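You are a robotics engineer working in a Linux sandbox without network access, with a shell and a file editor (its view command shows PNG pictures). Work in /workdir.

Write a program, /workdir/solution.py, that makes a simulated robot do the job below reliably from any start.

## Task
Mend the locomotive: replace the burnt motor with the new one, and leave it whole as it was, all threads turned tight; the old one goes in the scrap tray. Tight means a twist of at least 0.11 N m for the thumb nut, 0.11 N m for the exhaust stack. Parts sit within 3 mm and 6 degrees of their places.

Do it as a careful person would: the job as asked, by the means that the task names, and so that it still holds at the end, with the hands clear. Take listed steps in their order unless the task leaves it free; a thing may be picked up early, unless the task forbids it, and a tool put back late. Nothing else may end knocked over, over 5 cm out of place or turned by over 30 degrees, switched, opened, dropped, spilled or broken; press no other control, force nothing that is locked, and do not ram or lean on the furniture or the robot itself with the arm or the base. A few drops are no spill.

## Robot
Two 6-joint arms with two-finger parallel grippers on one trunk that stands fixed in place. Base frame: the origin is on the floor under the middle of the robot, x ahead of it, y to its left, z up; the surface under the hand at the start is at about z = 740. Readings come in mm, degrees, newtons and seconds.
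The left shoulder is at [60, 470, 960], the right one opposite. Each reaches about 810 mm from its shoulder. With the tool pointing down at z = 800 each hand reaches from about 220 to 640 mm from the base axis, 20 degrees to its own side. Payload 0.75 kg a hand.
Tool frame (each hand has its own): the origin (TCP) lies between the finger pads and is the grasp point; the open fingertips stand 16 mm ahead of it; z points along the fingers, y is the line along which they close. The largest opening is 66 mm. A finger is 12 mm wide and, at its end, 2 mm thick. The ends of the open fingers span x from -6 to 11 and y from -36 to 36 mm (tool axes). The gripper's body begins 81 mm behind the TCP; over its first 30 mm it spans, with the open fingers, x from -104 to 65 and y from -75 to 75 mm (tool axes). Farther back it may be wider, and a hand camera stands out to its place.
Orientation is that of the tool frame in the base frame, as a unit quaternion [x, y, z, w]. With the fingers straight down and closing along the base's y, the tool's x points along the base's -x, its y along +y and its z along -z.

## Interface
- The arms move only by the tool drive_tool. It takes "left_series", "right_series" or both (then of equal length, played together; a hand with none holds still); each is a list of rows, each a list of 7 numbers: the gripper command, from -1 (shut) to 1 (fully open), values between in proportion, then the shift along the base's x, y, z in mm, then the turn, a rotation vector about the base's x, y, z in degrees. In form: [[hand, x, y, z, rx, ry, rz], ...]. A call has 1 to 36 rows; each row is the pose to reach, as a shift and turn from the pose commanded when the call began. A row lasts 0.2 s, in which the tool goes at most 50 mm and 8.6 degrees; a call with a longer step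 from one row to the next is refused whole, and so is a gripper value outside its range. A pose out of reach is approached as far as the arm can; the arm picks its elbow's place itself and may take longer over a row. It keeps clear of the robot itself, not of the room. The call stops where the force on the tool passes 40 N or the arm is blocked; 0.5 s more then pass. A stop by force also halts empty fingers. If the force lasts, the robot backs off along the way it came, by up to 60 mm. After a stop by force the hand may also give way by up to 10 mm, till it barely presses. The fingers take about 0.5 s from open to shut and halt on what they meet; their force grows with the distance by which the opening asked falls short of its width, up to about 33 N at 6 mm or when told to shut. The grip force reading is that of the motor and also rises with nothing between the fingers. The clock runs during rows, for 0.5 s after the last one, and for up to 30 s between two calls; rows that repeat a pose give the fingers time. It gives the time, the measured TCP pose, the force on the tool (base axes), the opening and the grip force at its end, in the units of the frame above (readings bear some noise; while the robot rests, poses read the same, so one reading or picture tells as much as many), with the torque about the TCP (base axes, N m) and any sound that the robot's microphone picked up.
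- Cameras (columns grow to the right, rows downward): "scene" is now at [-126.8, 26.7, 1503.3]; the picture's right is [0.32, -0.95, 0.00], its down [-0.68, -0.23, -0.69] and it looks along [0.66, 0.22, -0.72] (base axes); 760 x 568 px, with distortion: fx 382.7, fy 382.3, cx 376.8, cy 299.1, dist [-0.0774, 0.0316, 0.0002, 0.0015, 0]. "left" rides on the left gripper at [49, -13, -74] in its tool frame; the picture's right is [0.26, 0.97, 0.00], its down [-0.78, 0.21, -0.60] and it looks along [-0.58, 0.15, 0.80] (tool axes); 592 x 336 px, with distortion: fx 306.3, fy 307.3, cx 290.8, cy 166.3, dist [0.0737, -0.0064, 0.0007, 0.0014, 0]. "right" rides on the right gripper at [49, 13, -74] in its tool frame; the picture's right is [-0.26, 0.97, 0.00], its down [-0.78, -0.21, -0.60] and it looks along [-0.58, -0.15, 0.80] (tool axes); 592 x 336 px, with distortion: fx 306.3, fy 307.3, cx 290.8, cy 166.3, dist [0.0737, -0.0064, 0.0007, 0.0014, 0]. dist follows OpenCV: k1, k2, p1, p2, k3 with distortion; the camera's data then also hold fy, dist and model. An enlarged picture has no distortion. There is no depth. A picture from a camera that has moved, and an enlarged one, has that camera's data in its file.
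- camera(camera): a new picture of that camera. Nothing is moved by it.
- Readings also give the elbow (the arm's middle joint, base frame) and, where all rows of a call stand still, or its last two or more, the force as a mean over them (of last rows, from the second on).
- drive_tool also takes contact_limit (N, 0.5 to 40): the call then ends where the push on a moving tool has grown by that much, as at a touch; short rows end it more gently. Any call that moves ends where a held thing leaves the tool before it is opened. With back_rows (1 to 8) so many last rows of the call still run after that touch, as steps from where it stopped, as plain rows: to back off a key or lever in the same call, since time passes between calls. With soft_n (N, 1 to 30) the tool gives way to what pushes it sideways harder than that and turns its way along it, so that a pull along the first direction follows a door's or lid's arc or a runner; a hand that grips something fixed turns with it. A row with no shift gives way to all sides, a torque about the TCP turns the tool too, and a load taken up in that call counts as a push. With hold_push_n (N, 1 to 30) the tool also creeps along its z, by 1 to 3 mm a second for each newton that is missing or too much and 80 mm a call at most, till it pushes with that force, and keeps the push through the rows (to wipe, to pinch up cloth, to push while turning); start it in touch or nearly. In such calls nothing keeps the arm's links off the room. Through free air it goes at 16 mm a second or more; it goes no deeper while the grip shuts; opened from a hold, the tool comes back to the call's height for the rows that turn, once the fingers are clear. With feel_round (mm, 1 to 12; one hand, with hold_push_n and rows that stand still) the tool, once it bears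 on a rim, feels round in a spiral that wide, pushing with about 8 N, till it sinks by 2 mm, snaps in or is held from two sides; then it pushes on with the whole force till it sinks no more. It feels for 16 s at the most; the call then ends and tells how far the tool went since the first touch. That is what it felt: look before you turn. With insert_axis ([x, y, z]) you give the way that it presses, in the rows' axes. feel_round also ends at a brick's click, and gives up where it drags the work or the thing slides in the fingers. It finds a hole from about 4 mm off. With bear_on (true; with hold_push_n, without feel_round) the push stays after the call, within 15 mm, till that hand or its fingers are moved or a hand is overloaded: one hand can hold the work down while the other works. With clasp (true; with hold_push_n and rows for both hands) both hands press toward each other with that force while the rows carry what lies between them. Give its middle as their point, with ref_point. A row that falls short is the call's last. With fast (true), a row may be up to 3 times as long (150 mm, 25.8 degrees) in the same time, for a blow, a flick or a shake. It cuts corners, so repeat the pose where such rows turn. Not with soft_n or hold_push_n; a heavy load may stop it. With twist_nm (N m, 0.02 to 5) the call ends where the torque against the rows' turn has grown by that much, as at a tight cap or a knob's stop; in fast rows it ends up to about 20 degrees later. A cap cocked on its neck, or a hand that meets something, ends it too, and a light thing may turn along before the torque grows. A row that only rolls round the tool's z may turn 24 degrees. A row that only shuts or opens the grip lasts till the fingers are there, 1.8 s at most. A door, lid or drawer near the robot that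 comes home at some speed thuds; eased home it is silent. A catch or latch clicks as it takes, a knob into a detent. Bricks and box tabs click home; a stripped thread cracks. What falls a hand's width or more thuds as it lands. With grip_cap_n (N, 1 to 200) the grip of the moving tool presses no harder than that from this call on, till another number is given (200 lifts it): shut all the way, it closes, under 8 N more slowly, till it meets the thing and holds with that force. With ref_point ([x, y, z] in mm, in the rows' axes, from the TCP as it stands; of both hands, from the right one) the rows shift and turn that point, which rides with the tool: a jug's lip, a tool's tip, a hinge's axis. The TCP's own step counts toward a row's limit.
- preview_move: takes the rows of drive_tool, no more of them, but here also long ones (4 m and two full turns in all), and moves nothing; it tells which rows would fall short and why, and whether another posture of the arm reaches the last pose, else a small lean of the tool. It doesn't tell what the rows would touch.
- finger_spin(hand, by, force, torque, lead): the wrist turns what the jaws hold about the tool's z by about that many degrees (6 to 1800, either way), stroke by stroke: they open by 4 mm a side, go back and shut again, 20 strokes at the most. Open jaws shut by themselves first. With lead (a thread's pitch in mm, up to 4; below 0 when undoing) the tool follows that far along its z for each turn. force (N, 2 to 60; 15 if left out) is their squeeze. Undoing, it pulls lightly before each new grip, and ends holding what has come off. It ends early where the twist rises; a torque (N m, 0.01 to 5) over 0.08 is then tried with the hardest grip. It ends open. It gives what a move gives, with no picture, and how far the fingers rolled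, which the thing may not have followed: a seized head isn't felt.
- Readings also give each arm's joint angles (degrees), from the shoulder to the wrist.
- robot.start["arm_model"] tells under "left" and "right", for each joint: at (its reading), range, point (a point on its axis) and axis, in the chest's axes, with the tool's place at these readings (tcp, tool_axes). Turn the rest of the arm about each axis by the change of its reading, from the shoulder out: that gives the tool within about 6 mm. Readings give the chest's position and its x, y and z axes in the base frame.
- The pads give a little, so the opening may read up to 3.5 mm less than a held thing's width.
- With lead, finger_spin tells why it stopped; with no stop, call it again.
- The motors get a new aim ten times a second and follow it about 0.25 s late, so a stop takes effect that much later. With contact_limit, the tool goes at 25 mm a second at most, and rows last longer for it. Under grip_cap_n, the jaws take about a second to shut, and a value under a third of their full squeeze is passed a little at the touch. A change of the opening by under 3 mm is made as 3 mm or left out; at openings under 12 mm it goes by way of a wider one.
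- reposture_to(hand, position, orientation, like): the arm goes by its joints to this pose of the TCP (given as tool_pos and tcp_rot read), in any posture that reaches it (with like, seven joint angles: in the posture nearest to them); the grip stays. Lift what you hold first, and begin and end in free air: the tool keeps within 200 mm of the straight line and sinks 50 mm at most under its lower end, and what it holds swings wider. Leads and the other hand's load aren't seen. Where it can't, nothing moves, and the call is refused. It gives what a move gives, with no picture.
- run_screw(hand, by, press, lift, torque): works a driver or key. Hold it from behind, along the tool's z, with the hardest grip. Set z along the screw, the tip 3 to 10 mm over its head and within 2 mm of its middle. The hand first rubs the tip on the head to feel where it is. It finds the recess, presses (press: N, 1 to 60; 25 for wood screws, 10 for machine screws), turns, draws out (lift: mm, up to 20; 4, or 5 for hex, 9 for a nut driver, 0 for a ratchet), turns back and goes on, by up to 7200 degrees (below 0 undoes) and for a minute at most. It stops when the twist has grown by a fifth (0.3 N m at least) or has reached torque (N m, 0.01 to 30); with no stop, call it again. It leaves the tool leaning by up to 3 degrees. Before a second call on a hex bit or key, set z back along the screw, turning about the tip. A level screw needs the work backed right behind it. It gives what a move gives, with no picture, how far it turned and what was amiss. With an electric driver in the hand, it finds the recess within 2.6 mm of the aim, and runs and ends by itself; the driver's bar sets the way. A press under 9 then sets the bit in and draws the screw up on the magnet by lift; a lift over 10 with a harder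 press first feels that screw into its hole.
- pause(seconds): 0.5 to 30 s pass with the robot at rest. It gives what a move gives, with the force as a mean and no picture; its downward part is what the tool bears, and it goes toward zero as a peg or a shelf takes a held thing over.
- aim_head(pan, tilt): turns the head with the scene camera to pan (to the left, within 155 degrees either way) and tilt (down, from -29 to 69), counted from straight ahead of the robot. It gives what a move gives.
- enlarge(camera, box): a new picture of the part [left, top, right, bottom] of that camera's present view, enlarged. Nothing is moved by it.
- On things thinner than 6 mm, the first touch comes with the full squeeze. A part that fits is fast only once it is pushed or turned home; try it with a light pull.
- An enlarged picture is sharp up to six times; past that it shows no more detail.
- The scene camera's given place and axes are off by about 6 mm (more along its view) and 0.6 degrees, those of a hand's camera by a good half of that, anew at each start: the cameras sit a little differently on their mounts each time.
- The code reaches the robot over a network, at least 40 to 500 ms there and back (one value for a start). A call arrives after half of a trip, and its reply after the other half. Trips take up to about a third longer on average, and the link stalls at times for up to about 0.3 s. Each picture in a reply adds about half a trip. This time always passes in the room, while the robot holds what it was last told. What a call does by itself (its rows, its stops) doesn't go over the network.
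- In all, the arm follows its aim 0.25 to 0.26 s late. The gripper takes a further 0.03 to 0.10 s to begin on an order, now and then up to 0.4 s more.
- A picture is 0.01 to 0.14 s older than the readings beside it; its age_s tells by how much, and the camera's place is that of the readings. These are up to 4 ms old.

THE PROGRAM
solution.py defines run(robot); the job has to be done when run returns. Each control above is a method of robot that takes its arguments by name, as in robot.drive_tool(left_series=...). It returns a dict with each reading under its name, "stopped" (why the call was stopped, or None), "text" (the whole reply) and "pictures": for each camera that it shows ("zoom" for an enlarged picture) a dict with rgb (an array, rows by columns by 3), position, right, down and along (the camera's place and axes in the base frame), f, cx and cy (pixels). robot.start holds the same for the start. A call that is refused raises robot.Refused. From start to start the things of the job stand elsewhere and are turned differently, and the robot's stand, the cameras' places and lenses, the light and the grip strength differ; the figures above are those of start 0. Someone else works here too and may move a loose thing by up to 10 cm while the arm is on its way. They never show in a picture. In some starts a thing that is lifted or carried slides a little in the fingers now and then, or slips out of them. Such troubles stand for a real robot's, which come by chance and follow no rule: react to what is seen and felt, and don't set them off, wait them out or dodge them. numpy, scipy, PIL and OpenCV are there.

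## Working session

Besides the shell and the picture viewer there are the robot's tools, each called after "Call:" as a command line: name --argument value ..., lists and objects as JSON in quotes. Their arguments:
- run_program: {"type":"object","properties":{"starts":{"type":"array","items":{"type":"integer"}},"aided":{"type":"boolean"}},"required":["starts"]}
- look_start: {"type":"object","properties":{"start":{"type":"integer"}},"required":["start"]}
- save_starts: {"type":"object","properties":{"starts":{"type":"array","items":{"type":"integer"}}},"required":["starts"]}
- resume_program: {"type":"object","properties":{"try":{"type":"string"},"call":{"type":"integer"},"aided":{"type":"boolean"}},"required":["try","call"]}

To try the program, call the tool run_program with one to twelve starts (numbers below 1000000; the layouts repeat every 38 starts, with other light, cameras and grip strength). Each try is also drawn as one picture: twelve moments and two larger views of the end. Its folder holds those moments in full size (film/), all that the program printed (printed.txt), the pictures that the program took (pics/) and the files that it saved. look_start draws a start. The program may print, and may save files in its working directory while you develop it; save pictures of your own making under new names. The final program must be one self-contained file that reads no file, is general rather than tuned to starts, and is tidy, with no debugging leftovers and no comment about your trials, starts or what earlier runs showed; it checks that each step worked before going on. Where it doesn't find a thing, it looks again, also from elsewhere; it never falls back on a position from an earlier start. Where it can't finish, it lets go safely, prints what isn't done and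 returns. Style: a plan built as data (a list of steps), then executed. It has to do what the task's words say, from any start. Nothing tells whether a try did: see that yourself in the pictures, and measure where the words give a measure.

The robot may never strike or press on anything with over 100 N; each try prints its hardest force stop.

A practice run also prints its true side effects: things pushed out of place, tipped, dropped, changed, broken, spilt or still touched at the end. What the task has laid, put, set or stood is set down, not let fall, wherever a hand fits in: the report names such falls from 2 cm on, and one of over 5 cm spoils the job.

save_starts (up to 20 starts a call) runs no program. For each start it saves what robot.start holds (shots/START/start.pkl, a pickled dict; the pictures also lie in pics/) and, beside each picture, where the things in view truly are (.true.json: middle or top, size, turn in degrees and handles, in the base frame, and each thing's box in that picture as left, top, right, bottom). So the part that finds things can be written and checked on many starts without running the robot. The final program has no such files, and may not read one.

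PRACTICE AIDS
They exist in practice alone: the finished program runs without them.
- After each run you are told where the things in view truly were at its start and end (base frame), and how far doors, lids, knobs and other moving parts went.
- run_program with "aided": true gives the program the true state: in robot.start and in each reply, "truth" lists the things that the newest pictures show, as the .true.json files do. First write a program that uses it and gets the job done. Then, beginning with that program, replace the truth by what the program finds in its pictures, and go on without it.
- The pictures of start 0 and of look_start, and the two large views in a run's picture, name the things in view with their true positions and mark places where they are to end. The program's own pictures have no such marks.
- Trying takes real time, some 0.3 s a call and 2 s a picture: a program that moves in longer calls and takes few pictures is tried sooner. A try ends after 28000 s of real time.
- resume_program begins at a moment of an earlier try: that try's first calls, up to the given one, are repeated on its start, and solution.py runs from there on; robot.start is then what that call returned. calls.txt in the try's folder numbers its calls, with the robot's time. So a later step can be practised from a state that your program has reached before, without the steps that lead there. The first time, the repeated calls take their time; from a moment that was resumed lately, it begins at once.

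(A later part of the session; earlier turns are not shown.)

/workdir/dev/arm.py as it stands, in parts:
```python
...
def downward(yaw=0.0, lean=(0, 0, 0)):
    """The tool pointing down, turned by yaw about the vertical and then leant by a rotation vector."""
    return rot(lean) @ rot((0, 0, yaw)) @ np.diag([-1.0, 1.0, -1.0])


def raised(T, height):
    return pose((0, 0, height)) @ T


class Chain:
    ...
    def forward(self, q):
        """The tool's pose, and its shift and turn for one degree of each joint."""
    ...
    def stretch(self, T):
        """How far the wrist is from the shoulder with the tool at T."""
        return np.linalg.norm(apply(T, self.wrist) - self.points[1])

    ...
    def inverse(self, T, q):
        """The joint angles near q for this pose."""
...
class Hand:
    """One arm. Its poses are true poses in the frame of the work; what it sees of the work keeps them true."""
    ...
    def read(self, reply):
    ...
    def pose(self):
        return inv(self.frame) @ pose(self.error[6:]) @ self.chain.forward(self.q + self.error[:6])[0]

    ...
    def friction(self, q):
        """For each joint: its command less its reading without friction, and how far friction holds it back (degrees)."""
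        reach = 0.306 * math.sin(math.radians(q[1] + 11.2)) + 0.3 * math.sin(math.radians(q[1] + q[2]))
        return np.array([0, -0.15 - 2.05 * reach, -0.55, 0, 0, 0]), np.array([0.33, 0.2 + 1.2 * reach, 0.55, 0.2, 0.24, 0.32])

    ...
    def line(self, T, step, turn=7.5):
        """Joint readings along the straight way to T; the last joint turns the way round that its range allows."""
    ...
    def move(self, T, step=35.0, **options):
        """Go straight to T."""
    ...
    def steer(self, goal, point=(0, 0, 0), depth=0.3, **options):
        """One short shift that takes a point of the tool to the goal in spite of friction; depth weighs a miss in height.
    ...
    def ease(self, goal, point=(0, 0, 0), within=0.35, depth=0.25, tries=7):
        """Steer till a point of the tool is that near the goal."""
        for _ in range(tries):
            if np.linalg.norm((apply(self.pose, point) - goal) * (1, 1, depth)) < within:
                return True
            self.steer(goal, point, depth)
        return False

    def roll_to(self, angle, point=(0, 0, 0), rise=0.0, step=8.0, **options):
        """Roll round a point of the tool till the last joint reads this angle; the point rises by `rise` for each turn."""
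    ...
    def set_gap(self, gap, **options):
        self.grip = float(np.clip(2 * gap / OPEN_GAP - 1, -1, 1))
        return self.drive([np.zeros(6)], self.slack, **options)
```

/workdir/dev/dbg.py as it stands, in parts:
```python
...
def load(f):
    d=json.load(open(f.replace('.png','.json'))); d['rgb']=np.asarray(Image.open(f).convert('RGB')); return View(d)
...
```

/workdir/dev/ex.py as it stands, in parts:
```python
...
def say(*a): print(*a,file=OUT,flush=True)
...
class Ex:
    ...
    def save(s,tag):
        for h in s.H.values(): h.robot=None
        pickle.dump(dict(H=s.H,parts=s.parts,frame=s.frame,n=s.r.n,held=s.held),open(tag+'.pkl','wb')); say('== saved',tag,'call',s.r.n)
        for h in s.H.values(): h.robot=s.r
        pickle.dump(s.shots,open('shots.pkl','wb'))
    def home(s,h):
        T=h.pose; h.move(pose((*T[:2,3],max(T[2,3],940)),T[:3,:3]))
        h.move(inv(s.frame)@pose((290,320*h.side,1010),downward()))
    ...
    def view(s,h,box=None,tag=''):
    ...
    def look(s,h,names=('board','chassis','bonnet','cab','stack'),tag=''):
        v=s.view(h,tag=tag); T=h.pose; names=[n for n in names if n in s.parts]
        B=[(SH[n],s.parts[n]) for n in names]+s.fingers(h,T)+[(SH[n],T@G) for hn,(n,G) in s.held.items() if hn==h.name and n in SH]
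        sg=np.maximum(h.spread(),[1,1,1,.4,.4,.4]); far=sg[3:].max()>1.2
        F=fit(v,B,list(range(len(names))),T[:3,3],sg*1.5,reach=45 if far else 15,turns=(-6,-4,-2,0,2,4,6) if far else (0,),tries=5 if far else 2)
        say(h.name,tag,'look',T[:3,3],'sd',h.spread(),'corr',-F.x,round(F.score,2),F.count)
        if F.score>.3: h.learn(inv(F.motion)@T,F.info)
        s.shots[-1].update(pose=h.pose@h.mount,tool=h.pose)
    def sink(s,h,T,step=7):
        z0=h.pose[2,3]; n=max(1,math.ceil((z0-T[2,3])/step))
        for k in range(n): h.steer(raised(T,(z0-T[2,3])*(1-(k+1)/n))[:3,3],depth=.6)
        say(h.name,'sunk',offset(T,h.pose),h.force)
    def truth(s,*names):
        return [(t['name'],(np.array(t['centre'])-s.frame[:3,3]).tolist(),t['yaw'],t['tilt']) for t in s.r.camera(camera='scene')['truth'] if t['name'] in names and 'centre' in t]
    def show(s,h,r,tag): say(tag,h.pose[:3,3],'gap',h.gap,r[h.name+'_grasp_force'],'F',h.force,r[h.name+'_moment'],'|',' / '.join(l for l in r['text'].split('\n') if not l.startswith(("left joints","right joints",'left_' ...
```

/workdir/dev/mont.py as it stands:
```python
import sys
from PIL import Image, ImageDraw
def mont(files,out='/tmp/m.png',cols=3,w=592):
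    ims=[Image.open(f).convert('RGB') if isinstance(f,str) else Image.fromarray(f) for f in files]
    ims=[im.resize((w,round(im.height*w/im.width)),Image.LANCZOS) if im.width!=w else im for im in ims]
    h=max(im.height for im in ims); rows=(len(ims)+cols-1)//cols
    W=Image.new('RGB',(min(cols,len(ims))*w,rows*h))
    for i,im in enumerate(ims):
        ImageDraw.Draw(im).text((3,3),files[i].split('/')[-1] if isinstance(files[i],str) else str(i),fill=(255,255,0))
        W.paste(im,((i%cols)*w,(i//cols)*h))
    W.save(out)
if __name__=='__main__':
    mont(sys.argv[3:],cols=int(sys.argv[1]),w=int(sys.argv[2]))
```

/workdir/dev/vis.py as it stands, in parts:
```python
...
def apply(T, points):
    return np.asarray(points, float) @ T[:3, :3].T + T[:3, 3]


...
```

```bash
cd /workdir; ls runs/*/log.pkl; cat dev/lib0.py | head -60; python3 - <<'E'
import pickle
d=pickle.load(open('runs/013_start11/log.pkl','rb')); print(d.keys(),len(d['log'])); print(d['log'][5])
E
```

```text
runs/003_start11/log.pkl
runs/004_start11/log.pkl
runs/005_start12/log.pkl
runs/005_start18/log.pkl
runs/005_start6/log.pkl
runs/006_start5/log.pkl
runs/006_start9/log.pkl
runs/007_start11/log.pkl
import numpy as np, pickle, math
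from scipy.spatial.transform import Rotation as Rot
def rv(v): return Rot.from_rotvec(np.radians(v)).as_matrix()
def torv(R): return np.degrees(Rot.from_matrix(R).as_rotvec())
DOWN=np.diag([-1.,1.,-1.])
def down(yaw=0): return rv([0,0,yaw])@DOWN
class Bot:
    def __init__(s, robot, cmd=None):
        s.r=robot; s.last=robot.start; s.log=[]
        s.cmd={h:s.pose(h) for h in ('left','right')}
        if cmd: s.cmd.update(cmd)
        s.g={'left':1,'right':1}
        s.n=0
    def pose(s,h):
        return np.array(s.last[h+'_tool_pos']), Rot.from_quat(s.last[h+'_tcp_rot']).as_matrix()
    def call(s,name,**kw):
        r=getattr(s.r,name)(**kw); s.n+=1
        if 'left_tool_pos' in r: s.last=r
        s.log.append((name,kw,{k:v for k,v in r.items() if k!='pictures'},{h:s.cmd[h] for h in s.cmd},{c:{k:v for k,v in p.items() if k!='rgb'} for c,p in r.get('pictures',{}).items()} if r.get('pictures') else {}))
        return r
    def rel(s,h,d,w=(0,0,0),g=None,step=30,astep=7,hold=0,**kw):
        d=np.array(d,float); w=np.array(w,float)
        if g is not None: s.g[h]=g
        n=max(1,math.ceil(np.linalg.norm(d)/step),math.ceil(np.linalg.norm(w)/astep))
        rows=[[s.g[h],*(d*i/n),*(w*i/n)] for i in range(1,n+1)]
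        rows+= [rows[-1]]*hold
        p,R=s.cmd[h]; s.cmd[h]=(p+d,rv(w)@R)
        return s.call('drive_tool',**{h+'_series':[[float(x) for x in r] for r in rows]},**kw)
    def to(s,h,p,R,**kw):
        p0,R0=s.cmd[h]
        return s.rel(h,np.array(p)-p0,torv(R@R0.T),**kw)
    def show(s,h,tag=''):
        p,R=s.pose(h); pc,Rc=s.cmd[h]; r=s.last
        print(tag,'t',r['time'],'pos',p,'err',np.round(p-pc,1),np.round(torv(R@Rc.T),2),'F',r[h+'_contact_force'],'M',r[h+'_moment'],'gap',r[h+'_finger_gap'],r[h+'_grasp_force'],'q',r[h+'_joint angles'],r['stopped'])
    def save(s):
        pickle.dump({'log':s.log,'cmd':s.cmd,'g':s.g,'start':{k:v for k,v in s.r.start.items() if k!='pictures'}},open('log.pkl','wb'))
def truth(r):
    return {t['name']:t for t in r.get('truth',[]) if 'centre' in t}Traceback (most recent call last):
  File "<stdin>", line 2, in <module>
FileNotFoundError: [Errno 2] No such file or directory: 'runs/013_start11/log.pkl'
```

```bash
cd /workdir; python3 - <<'E'
import sys; sys.path.insert(0,'dev')
import pickle
from arm import *
np.set_printoptions(precision=3,suppress=True,linewidth=200)
rows=[]
class R: pass
for run in ('003_start11','005_start12','005_start18','005_start6','006_start5','006_start9','007_start11'):
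    d=pickle.load(open(f'runs/{run}/log.pkl','rb')); r0=R(); r0.start=d['start']
    for n in ('left','right'):
        h=Hand(r0,n,np.eye(4)); prev=None
        for name,kw,r,cmd,p in d['log']:
            if name!='drive_tool' or n+'_series' not in kw: continue
            if r['stopped']: break
            h.read(r); Tc=pose(*cmd[n])
            if h.chain.stretch(Tc)>598: break
            qc=h.chain.inverse(Tc,h.q); T,J=h.chain.forward(h.q)
            W=np.r_[np.array(r[n+'_contact_force'])/1000,np.radians(r[n+'_moment'])]
            tau=np.degrees(J.T@W)
            rows.append(np.r_[qc-h.q-h.friction(h.q)[0],tau,h.friction(h.q)[1],len(rows),hash(run+n)%100])
A=np.array(rows); print(A.shape)
im=np.full((600,1800,3),255,'uint8')
for j in range(6):
    x,y=A[:,j],A[:,6+j]; k=np.polyfit(x,y,1); print(j,k,np.std(y-np.polyval(k,x)),np.std(y),np.std(x))
    for a,b,c in zip(x,y,A[:,-1]):
        cv2.circle(im,(int(j%3*600+300+a*150),int(j//3*300+150-b/np.std(y)*45)),2,(int(c*37%255),int(c*91%200),int(c*53%255)),-1)
    cv2.line(im,(j%3*600,j//3*300+150),(j%3*600+600,j//3*300+150),0); cv2.line(im,(j%3*600+300,j//3*300),(j%3*600+300,j//3*300+300),0)
cv2.imwrite('/tmp/m.png',im)
E
```

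```text
(199, 20)
0 [-0.603  0.021] 0.26080398909198677 0.29550760842560986 0.23056011784913244
1 [-0.051  0.204] 0.9048398754295669 0.9060853301408248 0.9398822575826593
2 [-2.642 -0.137] 1.6169577422459585 2.3332958033454796 0.6365964515884974
3 [-0.269  0.016] 0.16128347874224788 0.16694758260806575 0.16044555265218075
4 [-0.552  0.003] 1.6281706232503539 1.6387923380890645 0.3375366284198956
5 [-0.17  -0.007] 0.05813759475334376 0.08206722816236166 0.33989019064118
```

View /tmp/m.png

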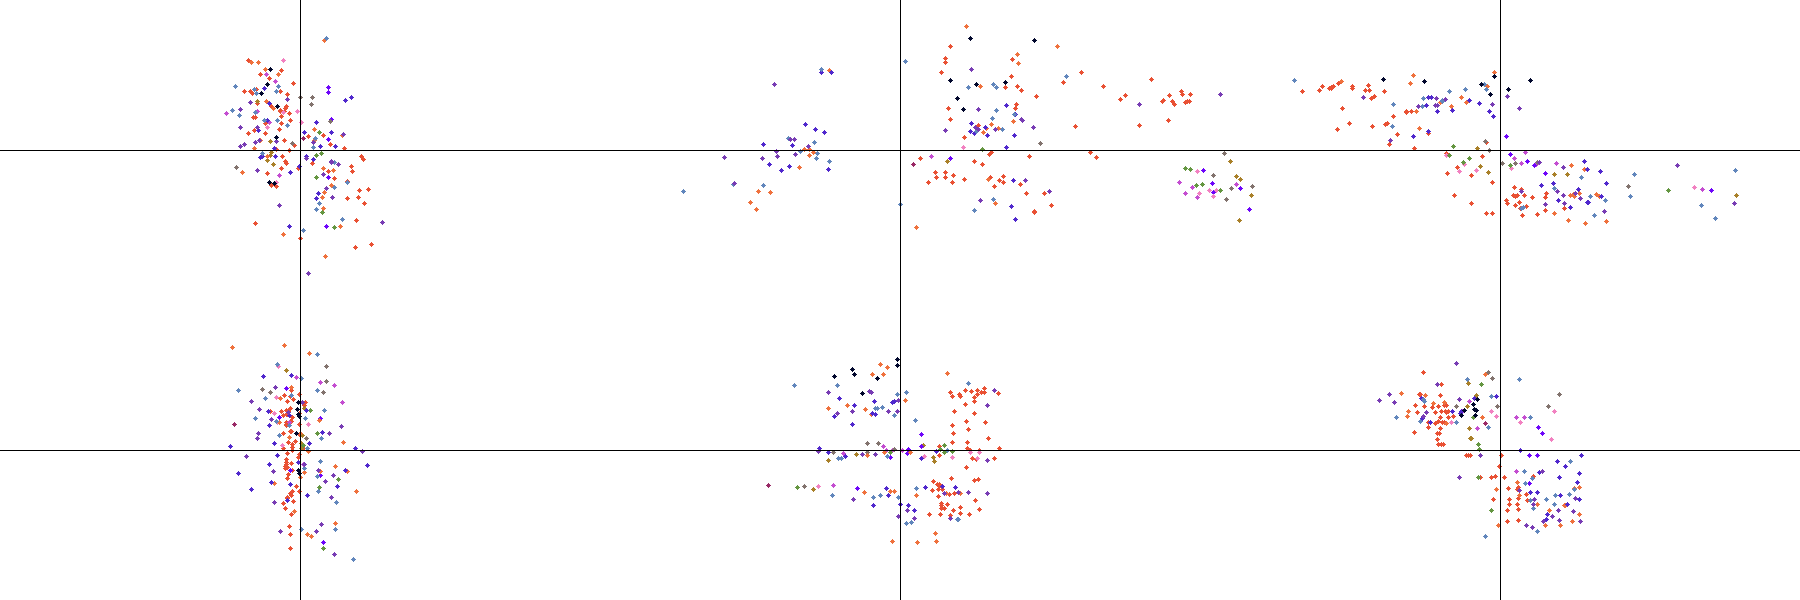

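```bash
cd /workdir; cat > solution.py <<'E'
import sys; sys.path.insert(0,'/workdir/dev')
from ex import *
def run(robot):
    e=Ex(robot,'/workdir/runs/023_start11/g.pkl'); L,R=e.H['left'],e.H['right']
    P=np.array([3.5,0,10.]); N=np.array([0,18,841.8])
    for k in range(7,16):
        L.set_gap(31); L.roll_to(-150,P); ok=L.ease(N+(0,0,.6*k),P,within=.7,depth=.6,tries=3)
        r=L.set_gap(0)
        r=L.roll_to(150,P,.7); say(k,L.gap,apply(L.pose,P),e.truth('thumb nut')[:1])
        T=L.pose
        for d in (2,4,6): L.steer(raised(T,d)[:3,3],depth=1)
        t=e.truth('thumb nut','locomotive chassis'); say('   up',L.pose[2,3]-T[2,3],t)
        if t[0][1][2]-t[1][1][2]>11 and t[2][3]==0: break
        for d in (3,0): L.steer(raised(T,d)[:3,3],depth=1)
    e.save('g')
    L.move(raised(L.pose,15),step=4); e.view(L,tag='nut up'); say(e.truth('thumb nut'),apply(L.pose,P))
    L.move(pose((-20,18,890),downward(0))); e.look(L,('board','chassis'),tag='stud'); e.view(L,[160,0,440,158],tag='stud')
    e.save('h')
E
```

```text
(no output)
```

Call:
resume_program --try "runs/023_start11" --call 391 --aided true

```text
start 11: the program ran to its end; ended at 757 s after 34 calls; force stops 0; side effects: lo nut0 is still touched; picture: runs/024_start11/film.png
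truly, at the start (base frame, mm): new motor middle [407.0, 303.0, 774.0], turned -78.0 degrees; engine bonnet middle [385.0, 27.0, 825.0], turned -90.0 degrees; locomotive cab middle [385.0, 123.0, 846.0], turned -90.0 degrees; exhaust stack middle [385.0, -31.0, 872.0], turned -90.0 degrees; scrap tray top [435.0, -235.0, 756.0], turned 90.0 degrees; locomotive chassis middle [385.0, 55.0, 814.0], turned -90.0 degrees; locomotive project board middle [350.0, 55.0, 760.0], turned -90.0 degrees; scrap tray middle [435.0, -235.0, 763.0], turned -90.0 degrees; locomotive leaflet middle [644.0, 68.0, 873.0], turned -96.0 degrees
truly, at the end (base frame, mm): new motor middle [407.0, 303.0, 774.0], turned -78.0 degrees; ballast weight middle [385.0, 39.0, 829.0], turned -90.0 degrees; engine bonnet middle [244.0, 37.0, 783.0], turned -90.0 degrees; locomotive cab middle [247.0, 233.0, 804.0], turned -91.0 degrees; thumb nut middle [363.0, 66.0, 881.0], turned -2.0 degrees; thumb nut middle [385.0, 8.0, 840.0], turned -90.0 degrees; exhaust stack middle [275.0, -145.0, 768.0], turned 113.0 degrees; burnt motor middle [385.0, 40.0, 801.0], turned -89.0 degrees; scrap tray top [435.0, -235.0, 756.0], turned 90.0 degrees; locomotive chassis middle [385.0, 54.0, 814.0], turned -90.0 degrees; locomotive project board middle [350.0, 55.0, 760.0], turned -90.0 degrees; locomotive leaflet middle [644.0, 68.0, 873.0], turned -96.0 degrees; scrap tray middle [435.0, -235.0, 763.0], turned -90.0 degrees; green t-shirt middle [551.0, -547.0, 776.0], its own corners (two of the hem, then the upper outer ends) [[631.0, -550.0, 743.0], [556.0, -569.0, 741.0], [533.0, -447.0, 741.0], [611.0, -618.0, 743.0]], the middle of its top edge [458.0, -493.0, 742.0], 17% lying open
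```

```bash
cd /workdir; cut -c1-300 runs/024_start11/out.txt; cat > dev/shots.py <<'E'
import sys; sys.path.insert(0,'/workdir/dev')
import pickle,glob
from dbg import *
S=pickle.load(open(glob.glob('/workdir/runs/%03d_*/shots.pkl'%int(sys.argv[1]))[0],'rb'))
idx=[int(a) for a in sys.argv[4:]] or range(len(S))
print([(i,s['tag']) for i,s in enumerate(S)])
mont([(255*(S[i]['pic']['rgb']/255.)**.75).astype('uint8') for i in idx],cols=int(sys.argv[2]),w=int(sys.argv[3]))
E
python3 dev/shots.py 24 3 600
```

```text
7 17.6 [  0.71  18.46 846.95] [('thumb nut', [0.0, 18.0, 845.0], -150.0, 7)]
   up 6.315031125583005 [('thumb nut', [1.0, 19.0, 851.0], -150.0, 7), ('thumb nut', [0.0, -46.0, 840.0], -90.0, 0), ('locomotive chassis', [0.0, 0.0, 814.0], -90.0, 0)]
8 11.5 [  3.67  22.27 847.06] [('thumb nut', [2.0, 28.0, 844.0], 100.0, 95)]
   up 9.435780795409755 [('thumb nut', [2.0, 23.0, 854.0], 100.0, 95), ('thumb nut', [0.0, -47.0, 840.0], -90.0, 0), ('locomotive chassis', [0.0, -1.0, 814.0], -90.0, 0)]
== saved g call 419
[('thumb nut', [3.0, 18.0, 869.0], 100.0, 95), ('thumb nut', [0.0, -47.0, 840.0], -90.0, 0)] [  4.79  13.24 871.37]
left stud look [-23.38  11.48 893.35] sd [ 9.86  9.18 11.34  1.48  1.29  1.43] corr [-0.87  2.33 -0.47 -0.85 -0.32 -0.09] 0.53 393
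== saved h call 425
[(0, 'nut up'), (1, 'stud'), (2, 'stud')]
```

View /tmp/m.png

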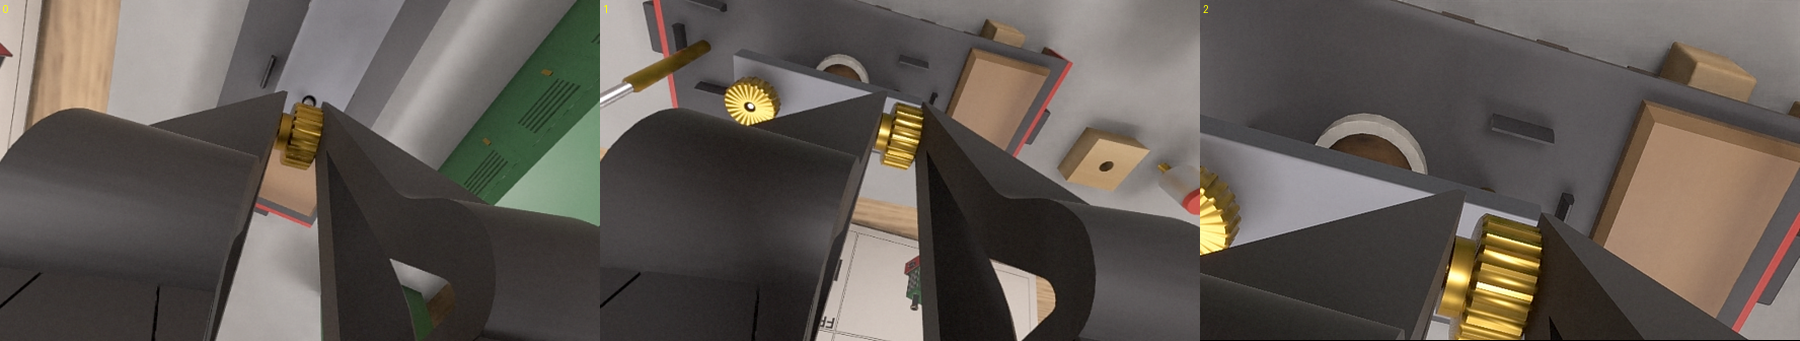

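```bash
cd /workdir
cat > solution.py <<'E'
import sys; sys.path.insert(0,'/workdir/dev')
from ex import *
def run(robot):
    e=Ex(robot,'/workdir/runs/023_start11/g.pkl'); L,R=e.H['left'],e.H['right']
    P=np.array([3.5,0,10.]); N=np.array([0,18,841.8]); BC=('board','chassis')
    def stroke(h,N,k):
        h.set_gap(31); h.roll_to(-150*h.side,P); h.ease(N+(0,0,.66*k),P,within=.7,depth=.6,tries=3); h.set_gap(0); h.roll_to(150*h.side,P,.8)
    def park(h,at):
        T=h.pose
        for d in (2,4,6): h.steer(raised(T,d)[:3,3],depth=1)
        t=e.truth('thumb nut','locomotive chassis'); say('   up',h.pose[2,3]-T[2,3],t); assert t[-1][3]==0
        h.move(raised(h.pose,22),step=4); e.view(h,tag='nut held')
        h.move(pose((0,at[1]*.2,900),downward(0))); e.view(h,tag='nut held')
        h.move(pose((*at,900),downward(0))); h.move(pose((*at,790),downward(0))); e.view(h,tag='nut held'); e.sink(h,pose((*at,769),downward(0)),4); h.set_gap(40); e.view(h,tag='nut parked'); h.move(raised(h.pose,30),step=8); e.view(h,tag='nut parked'); h.move(raised(h.pose,100))
        say(e.truth('thumb nut'))
    stroke(L,N,7); park(L,(-150,320))
    e.home(L)
    N=np.array([0,-46,841.8]); R.move(pose((-30,-46,900),downward(0))); e.look(R,BC,tag='one nut')
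    R.move(pose(N+(0,0,35),downward(-60))); R.set_gap(32); e.look(R,BC,tag='one nut'); R.ease(N+(0,0,18),P,within=.5)
    for z in (13,8,4,0): R.steer(N+(0,0,z),P,depth=.6)
    e.look(R,BC,tag='one nut')
    for k in range(8): stroke(R,N,k); say(k,R.gap,apply(R.pose,P),e.truth('thumb nut'))
    park(R,(-150,-300)); e.home(R); e.save('h')
    for yaw,p in ((0,(-50,-10,890)),(90,(0,-10,885)),(-45,(-20,30,880))):
        L.move(pose(p,downward(yaw))); e.look(L,BC,tag='ballast')
    B=pose((3.5*0,-14,841.5),downward(-90)); L.move(raised(B,35)); L.set_gap(46); e.look(L,BC,tag='ballast'); L.ease(raised(B,20)[:3,3],within=.6); e.sink(L,B,5)
    r=L.set_gap(0); e.show(L,r,'grip'); e.look(L,BC,tag='ballast gripped'); e.save('i')
    T=L.pose
    for d in (3,6,10,15,20,26,32): L.steer(raised(T,d)[:3,3],depth=1); say(L.pose[:3,3],e.truth('ballast weight','locomotive chassis'))
    e.view(L,tag='ballast held'); L.move(raised(L.pose,30)); e.view(L,tag='ballast held')
    Q=pose((-60,330,900),downward(0)); L.move(Q); e.view(L,tag='ballast held'); L.move(raised(Q,-120)); e.sink(L,raised(Q,-131.5),4); L.set_gap(50); L.move(raised(L.pose,30),step=8); e.view(L,tag='ballast parked'); L.move(Q); L.set_gap(66); say(e.truth('ballast weight'))
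    for yaw,p in ((0,(-50,-10,890)),(90,(0,-10,885)),(-45,(-20,30,880))):
        L.move(pose(p,downward(yaw))); e.look(L,BC,tag='motor')
    e.save('j')
E
```

```text
(no output)
```

Call:
resume_program --try "runs/023_start11" --call 391 --aided true

```text
start 11: the program ran to its end; ended at 1078 s after 207 calls; force stops 0; side effects: none; picture: runs/025_start11/film.png
truly, at the start (base frame, mm): new motor middle [407.0, 303.0, 774.0], turned -78.0 degrees; engine bonnet middle [385.0, 27.0, 825.0], turned -90.0 degrees; locomotive cab middle [385.0, 123.0, 846.0], turned -90.0 degrees; exhaust stack middle [385.0, -31.0, 872.0], turned -90.0 degrees; scrap tray top [435.0, -235.0, 756.0], turned 90.0 degrees; locomotive chassis middle [385.0, 55.0, 814.0], turned -90.0 degrees; locomotive project board middle [350.0, 55.0, 760.0], turned -90.0 degrees; scrap tray middle [435.0, -235.0, 763.0], turned -90.0 degrees; locomotive leaflet middle [644.0, 68.0, 873.0], turned -96.0 degrees
truly, at the end (base frame, mm): new motor middle [407.0, 303.0, 774.0], turned -78.0 degrees; ballast weight middle [327.0, 385.0, 757.0], turned 2.0 degrees; engine bonnet middle [244.0, 37.0, 783.0], turned -90.0 degrees; locomotive cab middle [247.0, 233.0, 804.0], turned -91.0 degrees; thumb nut middle [233.0, 376.0, 758.0], turned 112.0 degrees; thumb nut middle [232.0, -246.0, 758.0], turned -68.0 degrees; exhaust stack middle [275.0, -145.0, 768.0], turned 113.0 degrees; burnt motor middle [385.0, 41.0, 801.0], turned -89.0 degrees; scrap tray top [435.0, -235.0, 756.0], turned 90.0 degrees; locomotive chassis middle [385.0, 55.0, 814.0], turned -90.0 degrees; locomotive project board middle [350.0, 55.0, 760.0], turned -90.0 degrees; locomotive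 leaflet middle [644.0, 68.0, 873.0], turned -96.0 degrees; scrap tray middle [435.0, -235.0, 763.0], turned -90.0 degrees; green t-shirt middle [551.0, -547.0, 776.0], its own corners (two of the hem, then the upper outer ends) [[631.0, -550.0, 743.0], [556.0, -569.0, 741.0], [533.0, -447.0, 741.0], [611.0, -618.0, 743.0]], the middle of its top edge [458.0, -493.0, 742.0], 17% lying open
```

```bash
cd /workdir; cut -c1-250 runs/025_start11/out.txt | sed "s/'thumb nut', //g; s/'locomotive chassis', /C/g;s/'ballast weight', /B/g; s/sd \[[^]]*\]//"; python3 dev/shots.py 25 4 480
```

```text
   up 4.796042394327287 [([0.0, 18.0, 850.0], -150.0, 6), ([0.0, -46.0, 840.0], -90.0, 0), (C[0.0, 0.0, 814.0], -90.0, 0)]
left sunk [ 1.15 -0.53  2.58 -0.07 -0.08 -0.59] [ 2.5 -0.9 17.3]
[([-152.0, 321.0, 758.0], 112.0, 0), ([0.0, -46.0, 840.0], -90.0, 0)]
right one nut look [-31.79 -46.78 898.58]  corr [-0.19 -0.51  0.11  0.18 -0.29  0.01] 0.63 408
right one nut look [  2.39 -47.01 876.63]  corr [-0.    0.07  1.2  -0.1   0.22 -0.05] 0.73 261
right one nut look [  2.02 -49.61 852.24]  corr [ 0.45 -0.01 -0.12 -0.02  0.08 -0.05] 0.79 230
0 18.7 [ -1.22 -46.45 842.43] [([-152.0, 321.0, 758.0], 112.0, 0), ([0.0, -46.0, 840.0], -148.0, 0)]
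1 17.6 [  0.22 -45.33 846.44] [([-152.0, 321.0, 758.0], 112.0, 0), ([0.0, -45.0, 841.0], 138.0, 0)]
2 18.4 [ -0.01 -46.24 846.16] [([-152.0, 321.0, 758.0], 112.0, 0), ([0.0, -46.0, 841.0], 84.0, 0)]
3 18.7 [ -0.48 -46.35 844.4 ] [([-152.0, 321.0, 758.0], 112.0, 0), ([0.0, -47.0, 842.0], 24.0, 0)]
4 17.6 [ -0.89 -45.82 845.7 ] [([-152.0, 321.0, 758.0], 112.0, 0), ([-2.0, -47.0, 843.0], -42.0, 1)]
5 18.4 [ -0.42 -46.31 845.32] [([-152.0, 321.0, 758.0], 112.0, 0), ([0.0, -47.0, 843.0], -96.0, 0)]
6 18.7 [  0.43 -45.98 845.93] [([-152.0, 321.0, 758.0], 112.0, 0), ([0.0, -46.0, 844.0], -153.0, 0)]
7 17.6 [ -0.79 -46.7  846.76] [([-152.0, 321.0, 758.0], 112.0, 0), ([0.0, -46.0, 844.0], 138.0, 4)]
   up 8.509913338395336 [([-152.0, 321.0, 758.0], 112.0, 0), ([1.0, -45.0, 853.0], 138.0, 4), (C[0.0, 0.0, 814.0], -90.0, 0)]
right sunk [ 0.27 -0.01  1.73 -0.37  0.01 -0.37] [-3.3 -2.1 11.9]
[([-152.0, 321.0, 758.0], 112.0, 0), ([-153.0, -301.0, 758.0], -68.0, 0)]
== saved h call 542
left ballast look [-49.91 -11.47 888.62]  corr [-0.48 -0.68 -0.57  0.14 -0.02 -0.16] 0.48 614
left ballast look [  1.53  -8.5  885.04]  corr [-0.5   0.65  0.53 -0.13 -0.01 -0.07] 0.59 304
left ballast look [-18.78  30.59 879.94]  corr [-0.27 -0.11 -0.72 -0.22 -0.26  0.03] 0.75 317
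left ballast look [ -1.4  -15.17 876.3 ]  corr [-0.88 -0.53  0.11  0.01  0.    0.05] 0.79 301
left sunk [-0.08  0.04 -0.13 -0.33 -0.18 -0.96] [ 2.7 -3.5  1.3]
grip [ -0.09 -14.06 840.97] gap 29.5 33.3 F [ 4.8 -4.8  6.3] [0.06, 0.14, -0.02] | 
left ballast gripped look [  0.18 -14.03 840.5 ]  corr [ 0.32  0.38 -0.13  0.   -0.01 -0.03] 0.77 216
== saved i call 561
[ -0.53 -13.03 841.31] [(B[1.0, -14.0, 829.0], -90.0, 1), (C[0.0, 0.0, 814.0], -90.0, 0)]
[  0.01 -13.7  846.11] [(B[1.0, -14.0, 835.0], -90.0, 1), (C[0.0, 0.0, 814.0], -90.0, 0)]
[  0.25 -13.85 850.3 ] [(B[1.0, -14.0, 839.0], -90.0, 1), (C[0.0, 0.0, 814.0], -90.0, 0)]
[  0.59 -14.2  856.98] [(B[1.0, -15.0, 845.0], -90.0, 1), (C[0.0, 0.0, 814.0], -90.0, 0)]
[  0.4  -13.3  857.59] [(B[1.0, -14.0, 846.0], -90.0, 2), (C[0.0, 0.0, 814.0], -90.0, 0)]
[  1.26 -14.54 869.69] [(B[2.0, -15.0, 858.0], -90.0, 2), (C[0.0, 0.0, 814.0], -90.0, 0)]
[ -0.44 -12.65 869.29] [(B[0.0, -13.0, 858.0], -90.0, 2), (C[0.0, 0.0, 814.0], -90.0, 0)]
left sunk [-0.64 -0.57 -0.26 -0.34 -0.31  0.21] [0.2 0.5 1.3]
[(B[-58.0, 330.0, 757.0], 2.0, 0)]
left motor look [-52.11  -9.63 888.77]  corr [ 1.09  0.17 -0.18  0.15  0.12  0.06] 0.54 614
left motor look [  0.02  -9.42 884.59]  corr [-0.11 -0.07  0.51  0.   -0.03 -0.03] 0.59 428
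left motor look [-19.5   30.95 880.29]  corr [-0.42 -0.08 -0.29 -0.15 -0.08  0.04] 0.79 372
== saved j call 598
[(0, 'nut held'), (1, 'nut held'), (2, 'nut held'), (3, 'nut parked'), (4, 'nut parked'), (5, 'one nut'), (6, 'one nut'), (7, 'one nut'), (8, 'nut held'), (9, 'nut held'), (10, 'nut held'), (11, 'nut parked'), (12, 'nut parked'), (13, 'ballast'), (14, 'ballast'), (15, 'ballast'), (16, 'ballast'), (17, 'ballast gripped'), (18, 'ballast held'), (19, 'ballast held'), (20, 'ballast held'), (21, 'ballast parked'), (22, 'motor'), (23, 'motor'), (24, 'motor')]
```

View /tmp/m.png

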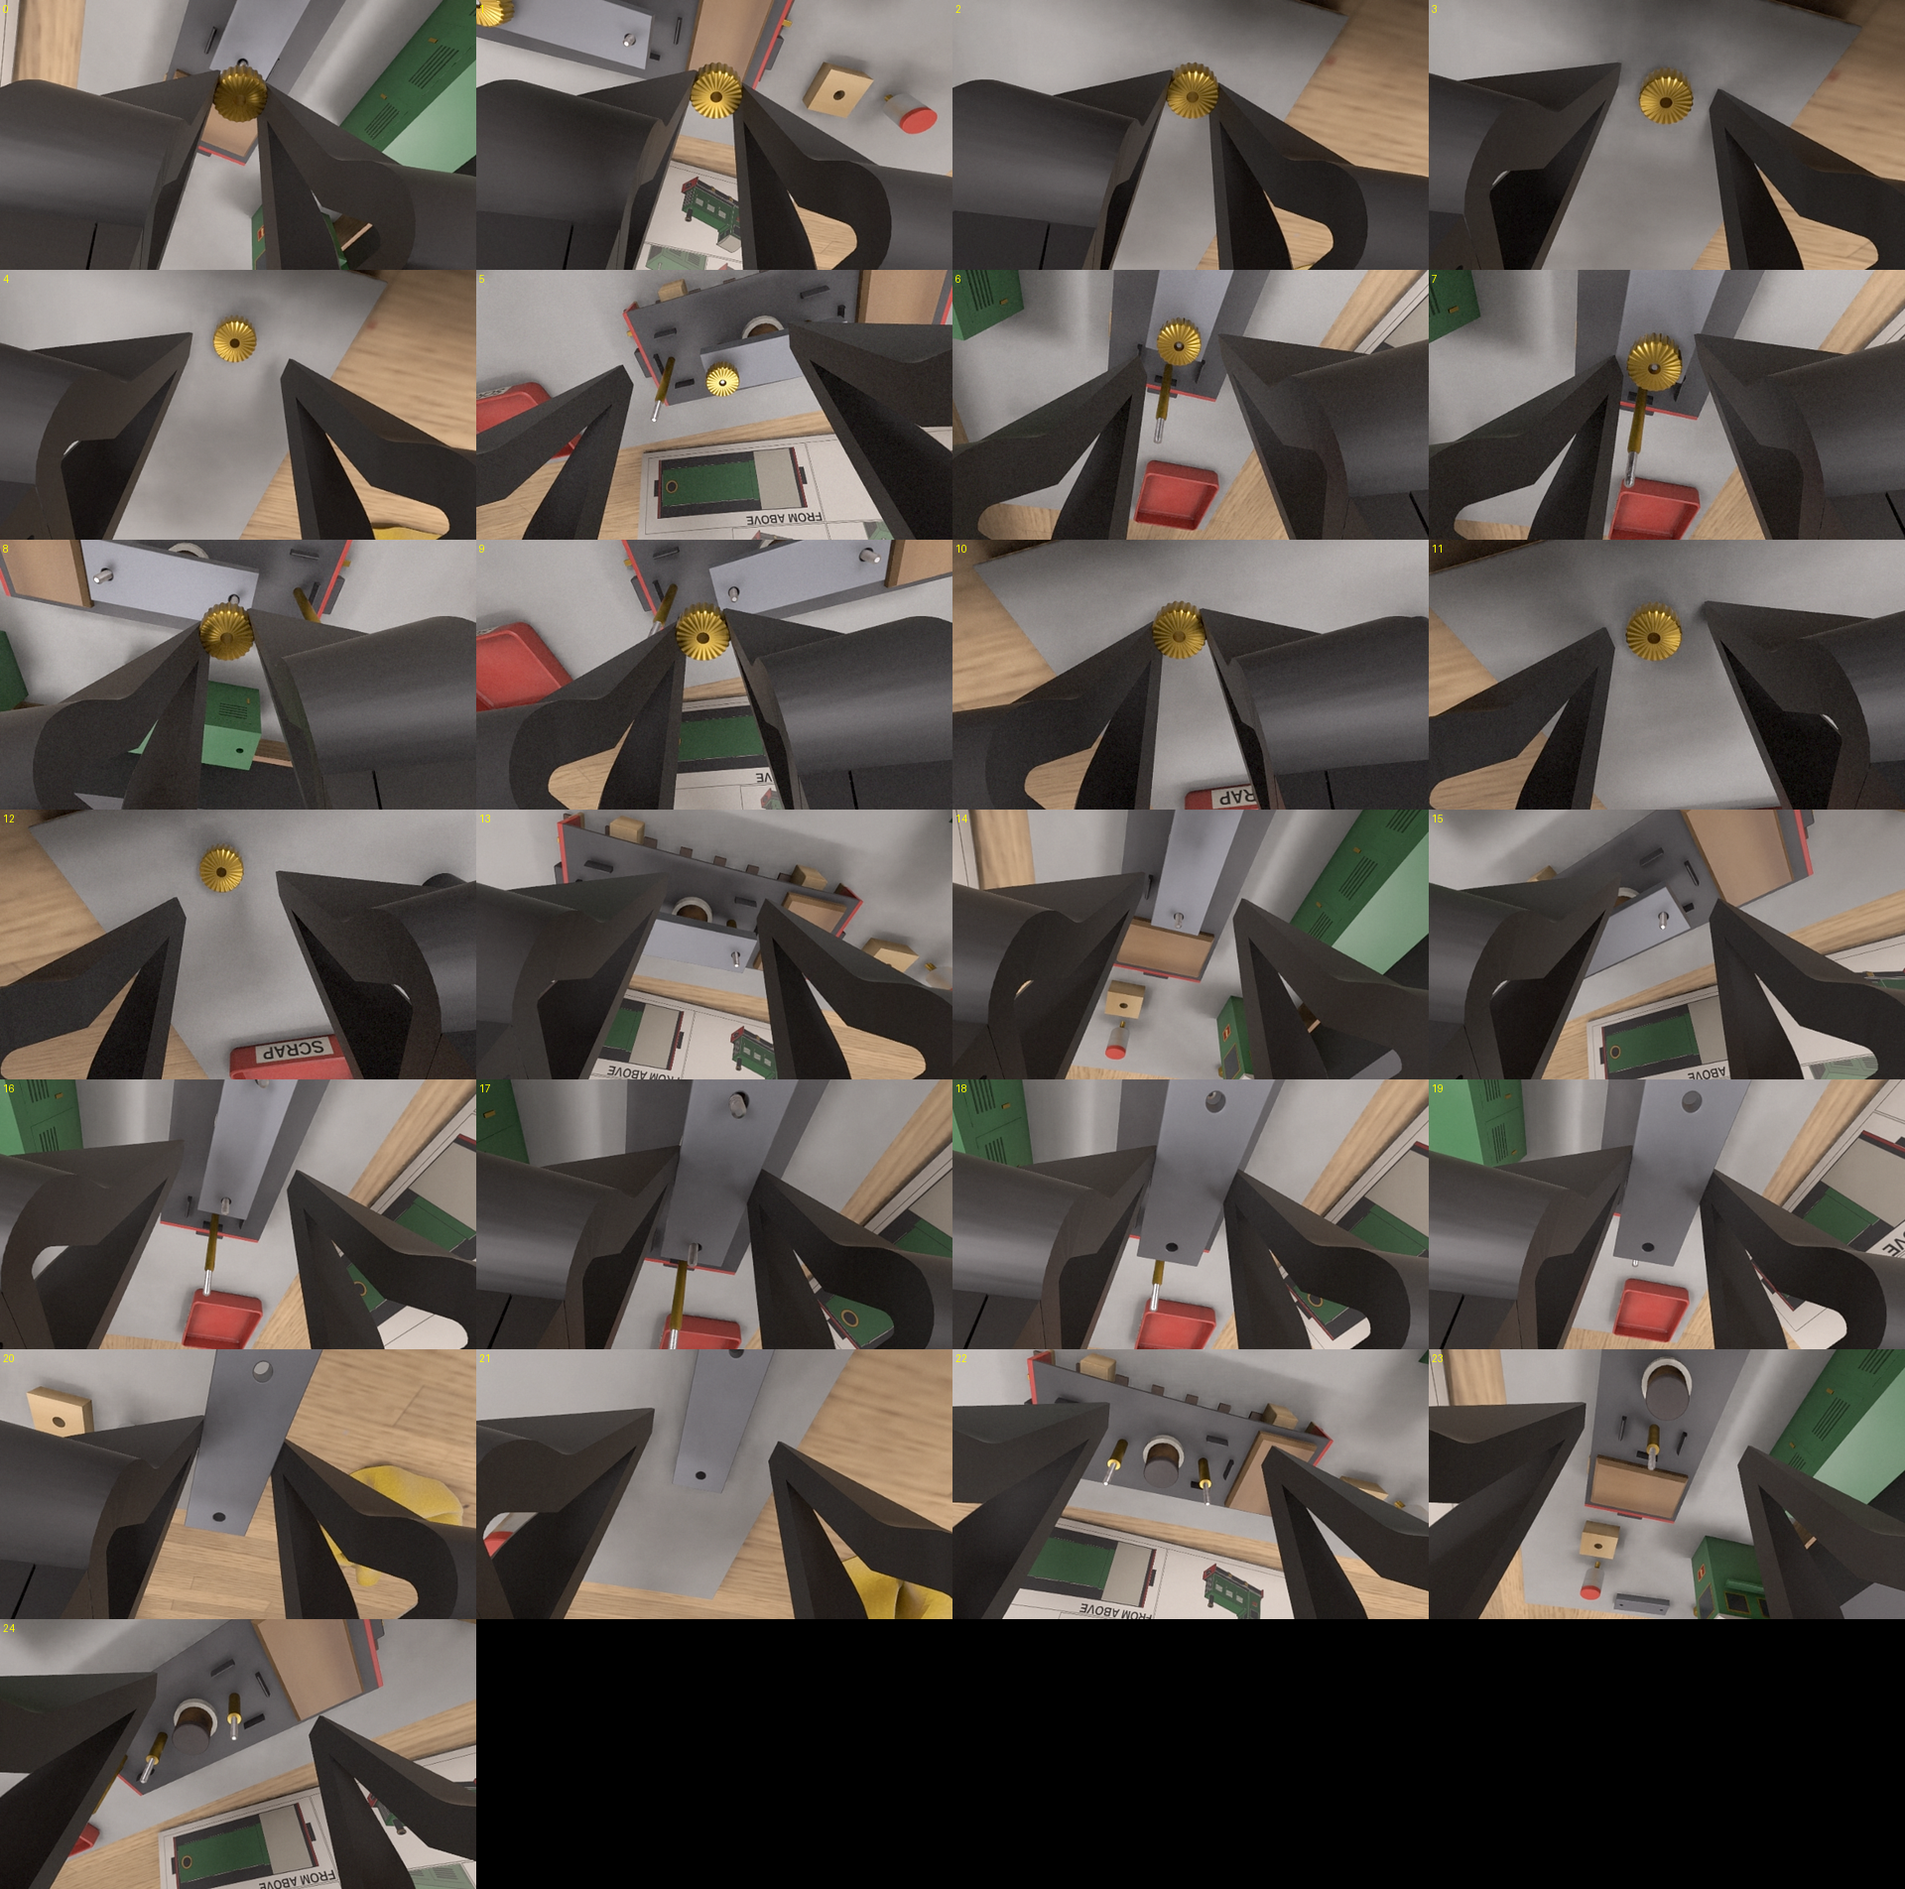

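```bash
cd /workdir; cat > solution.py <<'E'
import sys; sys.path.insert(0,'/workdir/dev')
from ex import *
def run(robot):
    e=Ex(robot,'/workdir/runs/025_start11/j.pkl'); L,R=e.H['left'],e.H['right']; BC=('board','chassis')
    e.home(L); R.set_gap(44)
    M=pose((0,-14,820),downward(90,(18,0,0)))
    R.move(pose((0,-40,900),M[:3,:3])); e.look(R,BC,tag='motor'); R.move(raised(M,40)); e.look(R,BC,tag='motor'); R.ease(raised(M,28)[:3,3],within=.6); e.sink(R,M,5)
    r=R.set_gap(0); e.show(R,r,'grip'); e.look(R,BC,tag='motor gripped'); T=R.pose; e.save('k')
    for d in (3,6,10,15,20,26,32,40): R.steer(raised(T,d)[:3,3],depth=1); say(R.pose[:3,3],R.force,e.truth('burnt motor','locomotive chassis'))
    e.view(R,tag='motor held'); R.move(raised(T,75)); e.view(R,tag='motor held')
    r=e.r.enlarge(camera='scene',box=[350,290,480,387])
    Q=pose((50,-290,756+41),T[:3,:3]); R.move(pose((-20,-180,900),T[:3,:3])); e.view(R,tag='tray'); R.move(raised(Q,70)); e.view(R,tag='tray'); R.move(raised(Q,12)); e.sink(R,raised(Q,-1),4); R.set_gap(40); R.move(raised(R.pose,50),step=8); e.view(R,tag='tray'); R.set_gap(66)
    say(e.truth('burnt motor'))
    for yaw,p in ((0,(0,-290,880)),(-60,(20,-240,860))):
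        R.move(pose(p,downward(yaw))); e.view(R,tag='tray')
    e.home(R)
    for yaw,p in ((0,(-50,-10,890)),(0,(0,-14,880)),(90,(0,-20,885)),(-45,(-20,30,880))):
        L.move(pose(p,downward(yaw))); e.look(L,BC,tag='seat')
        if p[1]==-14: e.view(L,[210,20,380,116],tag='seat')
    for yaw,p in ((90,(10,120,880)),(0,(-40,220,850)),(0,(10,240,840)),(-90,(20,290,840))):
        L.move(pose(p,downward(yaw))); e.look(L,BC,tag='new') if yaw==90 else e.view(L,tag='new')
    e.home(L); e.save('l')
    for b in ([350,320,480,417],[270,290,400,387],[450,340,580,437],[240,260,600,529]): r=e.r.enlarge(camera='scene',box=b)
E
```

```text
(no output)
```

Call:
resume_program --try "runs/025_start11" --call 598 --aided true

```text
start 11: the program ran to its end; ended at 1195 s after 84 calls; force stops 0; side effects: none; picture: runs/026_start11/film.png
truly, at the start (base frame, mm): new motor middle [407.0, 303.0, 774.0], turned -78.0 degrees; engine bonnet middle [385.0, 27.0, 825.0], turned -90.0 degrees; locomotive cab middle [385.0, 123.0, 846.0], turned -90.0 degrees; exhaust stack middle [385.0, -31.0, 872.0], turned -90.0 degrees; scrap tray top [435.0, -235.0, 756.0], turned 90.0 degrees; locomotive chassis middle [385.0, 55.0, 814.0], turned -90.0 degrees; locomotive project board middle [350.0, 55.0, 760.0], turned -90.0 degrees; scrap tray middle [435.0, -235.0, 763.0], turned -90.0 degrees; locomotive leaflet middle [644.0, 68.0, 873.0], turned -96.0 degrees
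truly, at the end (base frame, mm): new motor middle [407.0, 303.0, 774.0], turned -78.0 degrees; ballast weight middle [327.0, 386.0, 757.0], turned 1.0 degrees; engine bonnet middle [244.0, 37.0, 783.0], turned -90.0 degrees; locomotive cab middle [247.0, 233.0, 804.0], turned -91.0 degrees; thumb nut middle [232.0, 377.0, 758.0], turned 112.0 degrees; thumb nut middle [233.0, -246.0, 758.0], turned -68.0 degrees; exhaust stack middle [275.0, -145.0, 768.0], turned 113.0 degrees; burnt motor middle [436.0, -236.0, 778.0], turned -90.0 degrees; scrap tray top [435.0, -235.0, 756.0], turned 90.0 degrees; scrap tray middle [435.0, -235.0, 763.0], turned -90.0 degrees; locomotive chassis middle [385.0, 55.0, 814.0], turned -90.0 degrees; locomotive project board middle [350.0, 55.0, 760.0], turned -90.0 degrees; green t-shirt middle [551.0, -547.0, 776.0], its own corners (two of the hem, then the upper outer ends) [[631.0, -550.0, 743.0], [556.0, -569.0, 741.0], [533.0, -447.0, 741.0], [611.0, -618.0, 743.0]], the middle of its top edge [458.0, -493.0, 742.0], 17% lying open; duster middle [480.0, 613.0, 757.0], its own corners [[500.0, 625.0, 741.0], [548.0, 683.0, 741.0], [475.0, 665.0, 743.0], [454.0, 510.0, 742.0]], 33% lying open
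```

```bash
cd /workdir; cut -c1-250 runs/026_start11/out.txt | sed "s/'burnt motor', //g; s/'locomotive chassis', /C/g;s/'ballast weight', /B/g; s/sd \[[^]]*\]//"; python3 dev/shots.py 26 4 480 1 2 3 4 6 7 8 9 10 11 12 13 16 17 18
```

```text
right motor look [ -1.3  -40.56 895.59]  corr [-0.12  0.82  0.44  0.19 -0.22 -0.14] 0.6 386
right motor look [ -1.96 -13.   860.25]  corr [ 0.37 -0.24 -0.43  0.02 -0.03  0.08] 0.56 397
right sunk [-0.47  0.61 -0.09 -0.08  0.13 -0.32] [ -7.  -11.1   1.3]
grip [ -0.86 -12.09 820.13] gap 22.3 33.0 F [-1.7 -3.2  1.8] [-0.11, -0.02, -0.02] | 
right motor gripped look [ -0.58 -11.67 820.74]  corr [ 0.42 -0.04 -0.32  0.03  0.06 -0.05] 0.52 314
== saved k call 617
[ -1.29 -12.97 821.31] [-5.6 -8.2 -0.2] [([-1.0, -14.0, 803.0], -89.0, 0), (C[0.0, 0.0, 814.0], -90.0, 0)]
[ -0.41 -11.09 827.22] [-6.1 -8.2 -0.6] [([0.0, -12.0, 809.0], -89.0, 0), (C[0.0, 0.0, 814.0], -90.0, 0)]
[  0.16 -11.3  830.83] [-3.2 -2.9 -0.9] [([1.0, -13.0, 813.0], -89.0, 0), (C[0.0, 0.0, 814.0], -90.0, 0)]
[  1.11 -12.41 835.53] [-3.1 -3.2 -1.9] [([1.0, -14.0, 818.0], -89.0, 1), (C[0.0, 0.0, 814.0], -90.0, 0)]
[  0.87 -11.73 840.93] [-0.1 -2.4 -3.5] [([1.0, -13.0, 823.0], -89.0, 1), (C[0.0, 0.0, 814.0], -90.0, 0)]
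[  0.36 -11.93 844.33] [ 1.   3.3 -5. ] [([0.0, -13.0, 826.0], -89.0, 1), (C[0.0, 0.0, 814.0], -90.0, 0)]
[ -0.88 -11.63 851.83] [ 1.   0.  -5.1] [([-1.0, -13.0, 834.0], -89.0, 2), (C[0.0, 0.0, 814.0], -90.0, 0)]
[ -1.41 -12.24 858.94] [ 0.   0.3 -5.1] [([-1.0, -13.0, 841.0], -89.0, 2), (C[0.0, 0.0, 814.0], -90.0, 0)]
right sunk [ 0.1   0.25 -0.17 -0.45  0.31  0.17] [-5.4 -3.9  2. ]
[([51.0, -291.0, 778.0], -90.0, 0)]
left seat look [-51.55  -8.41 887.83]  corr [ 1.05 -0.34 -0.2   0.19  0.12  0.21] 0.51 611
left seat look [  1.9  -12.44 880.73]  corr [-0.14 -1.01  0.04  0.1  -0.19  0.08] 0.68 328
left seat look [ -1.68 -21.74 884.69]  corr [-0.6   0.58  0.17  0.12 -0.01 -0.23] 0.56 429
left seat look [-19.92  31.32 880.44]  corr [ 0.29 -0.33  0.11  0.02  0.15  0.17] 0.77 365
left new look [  9.54 120.95 880.66]  corr [ 0.24  0.91  0.47 -0.03 -0.07 -0.06] 0.57 397
== saved l call 678
[(0, 'motor'), (1, 'motor'), (2, 'motor gripped'), (3, 'motor held'), (4, 'motor held'), (5, 'tray'), (6, 'tray'), (7, 'tray'), (8, 'tray'), (9, 'tray'), (10, 'seat'), (11, 'seat'), (12, 'seat'), (13, 'seat'), (14, 'seat'), (15, 'new'), (16, 'new'), (17, 'new'), (18, 'new')]
```

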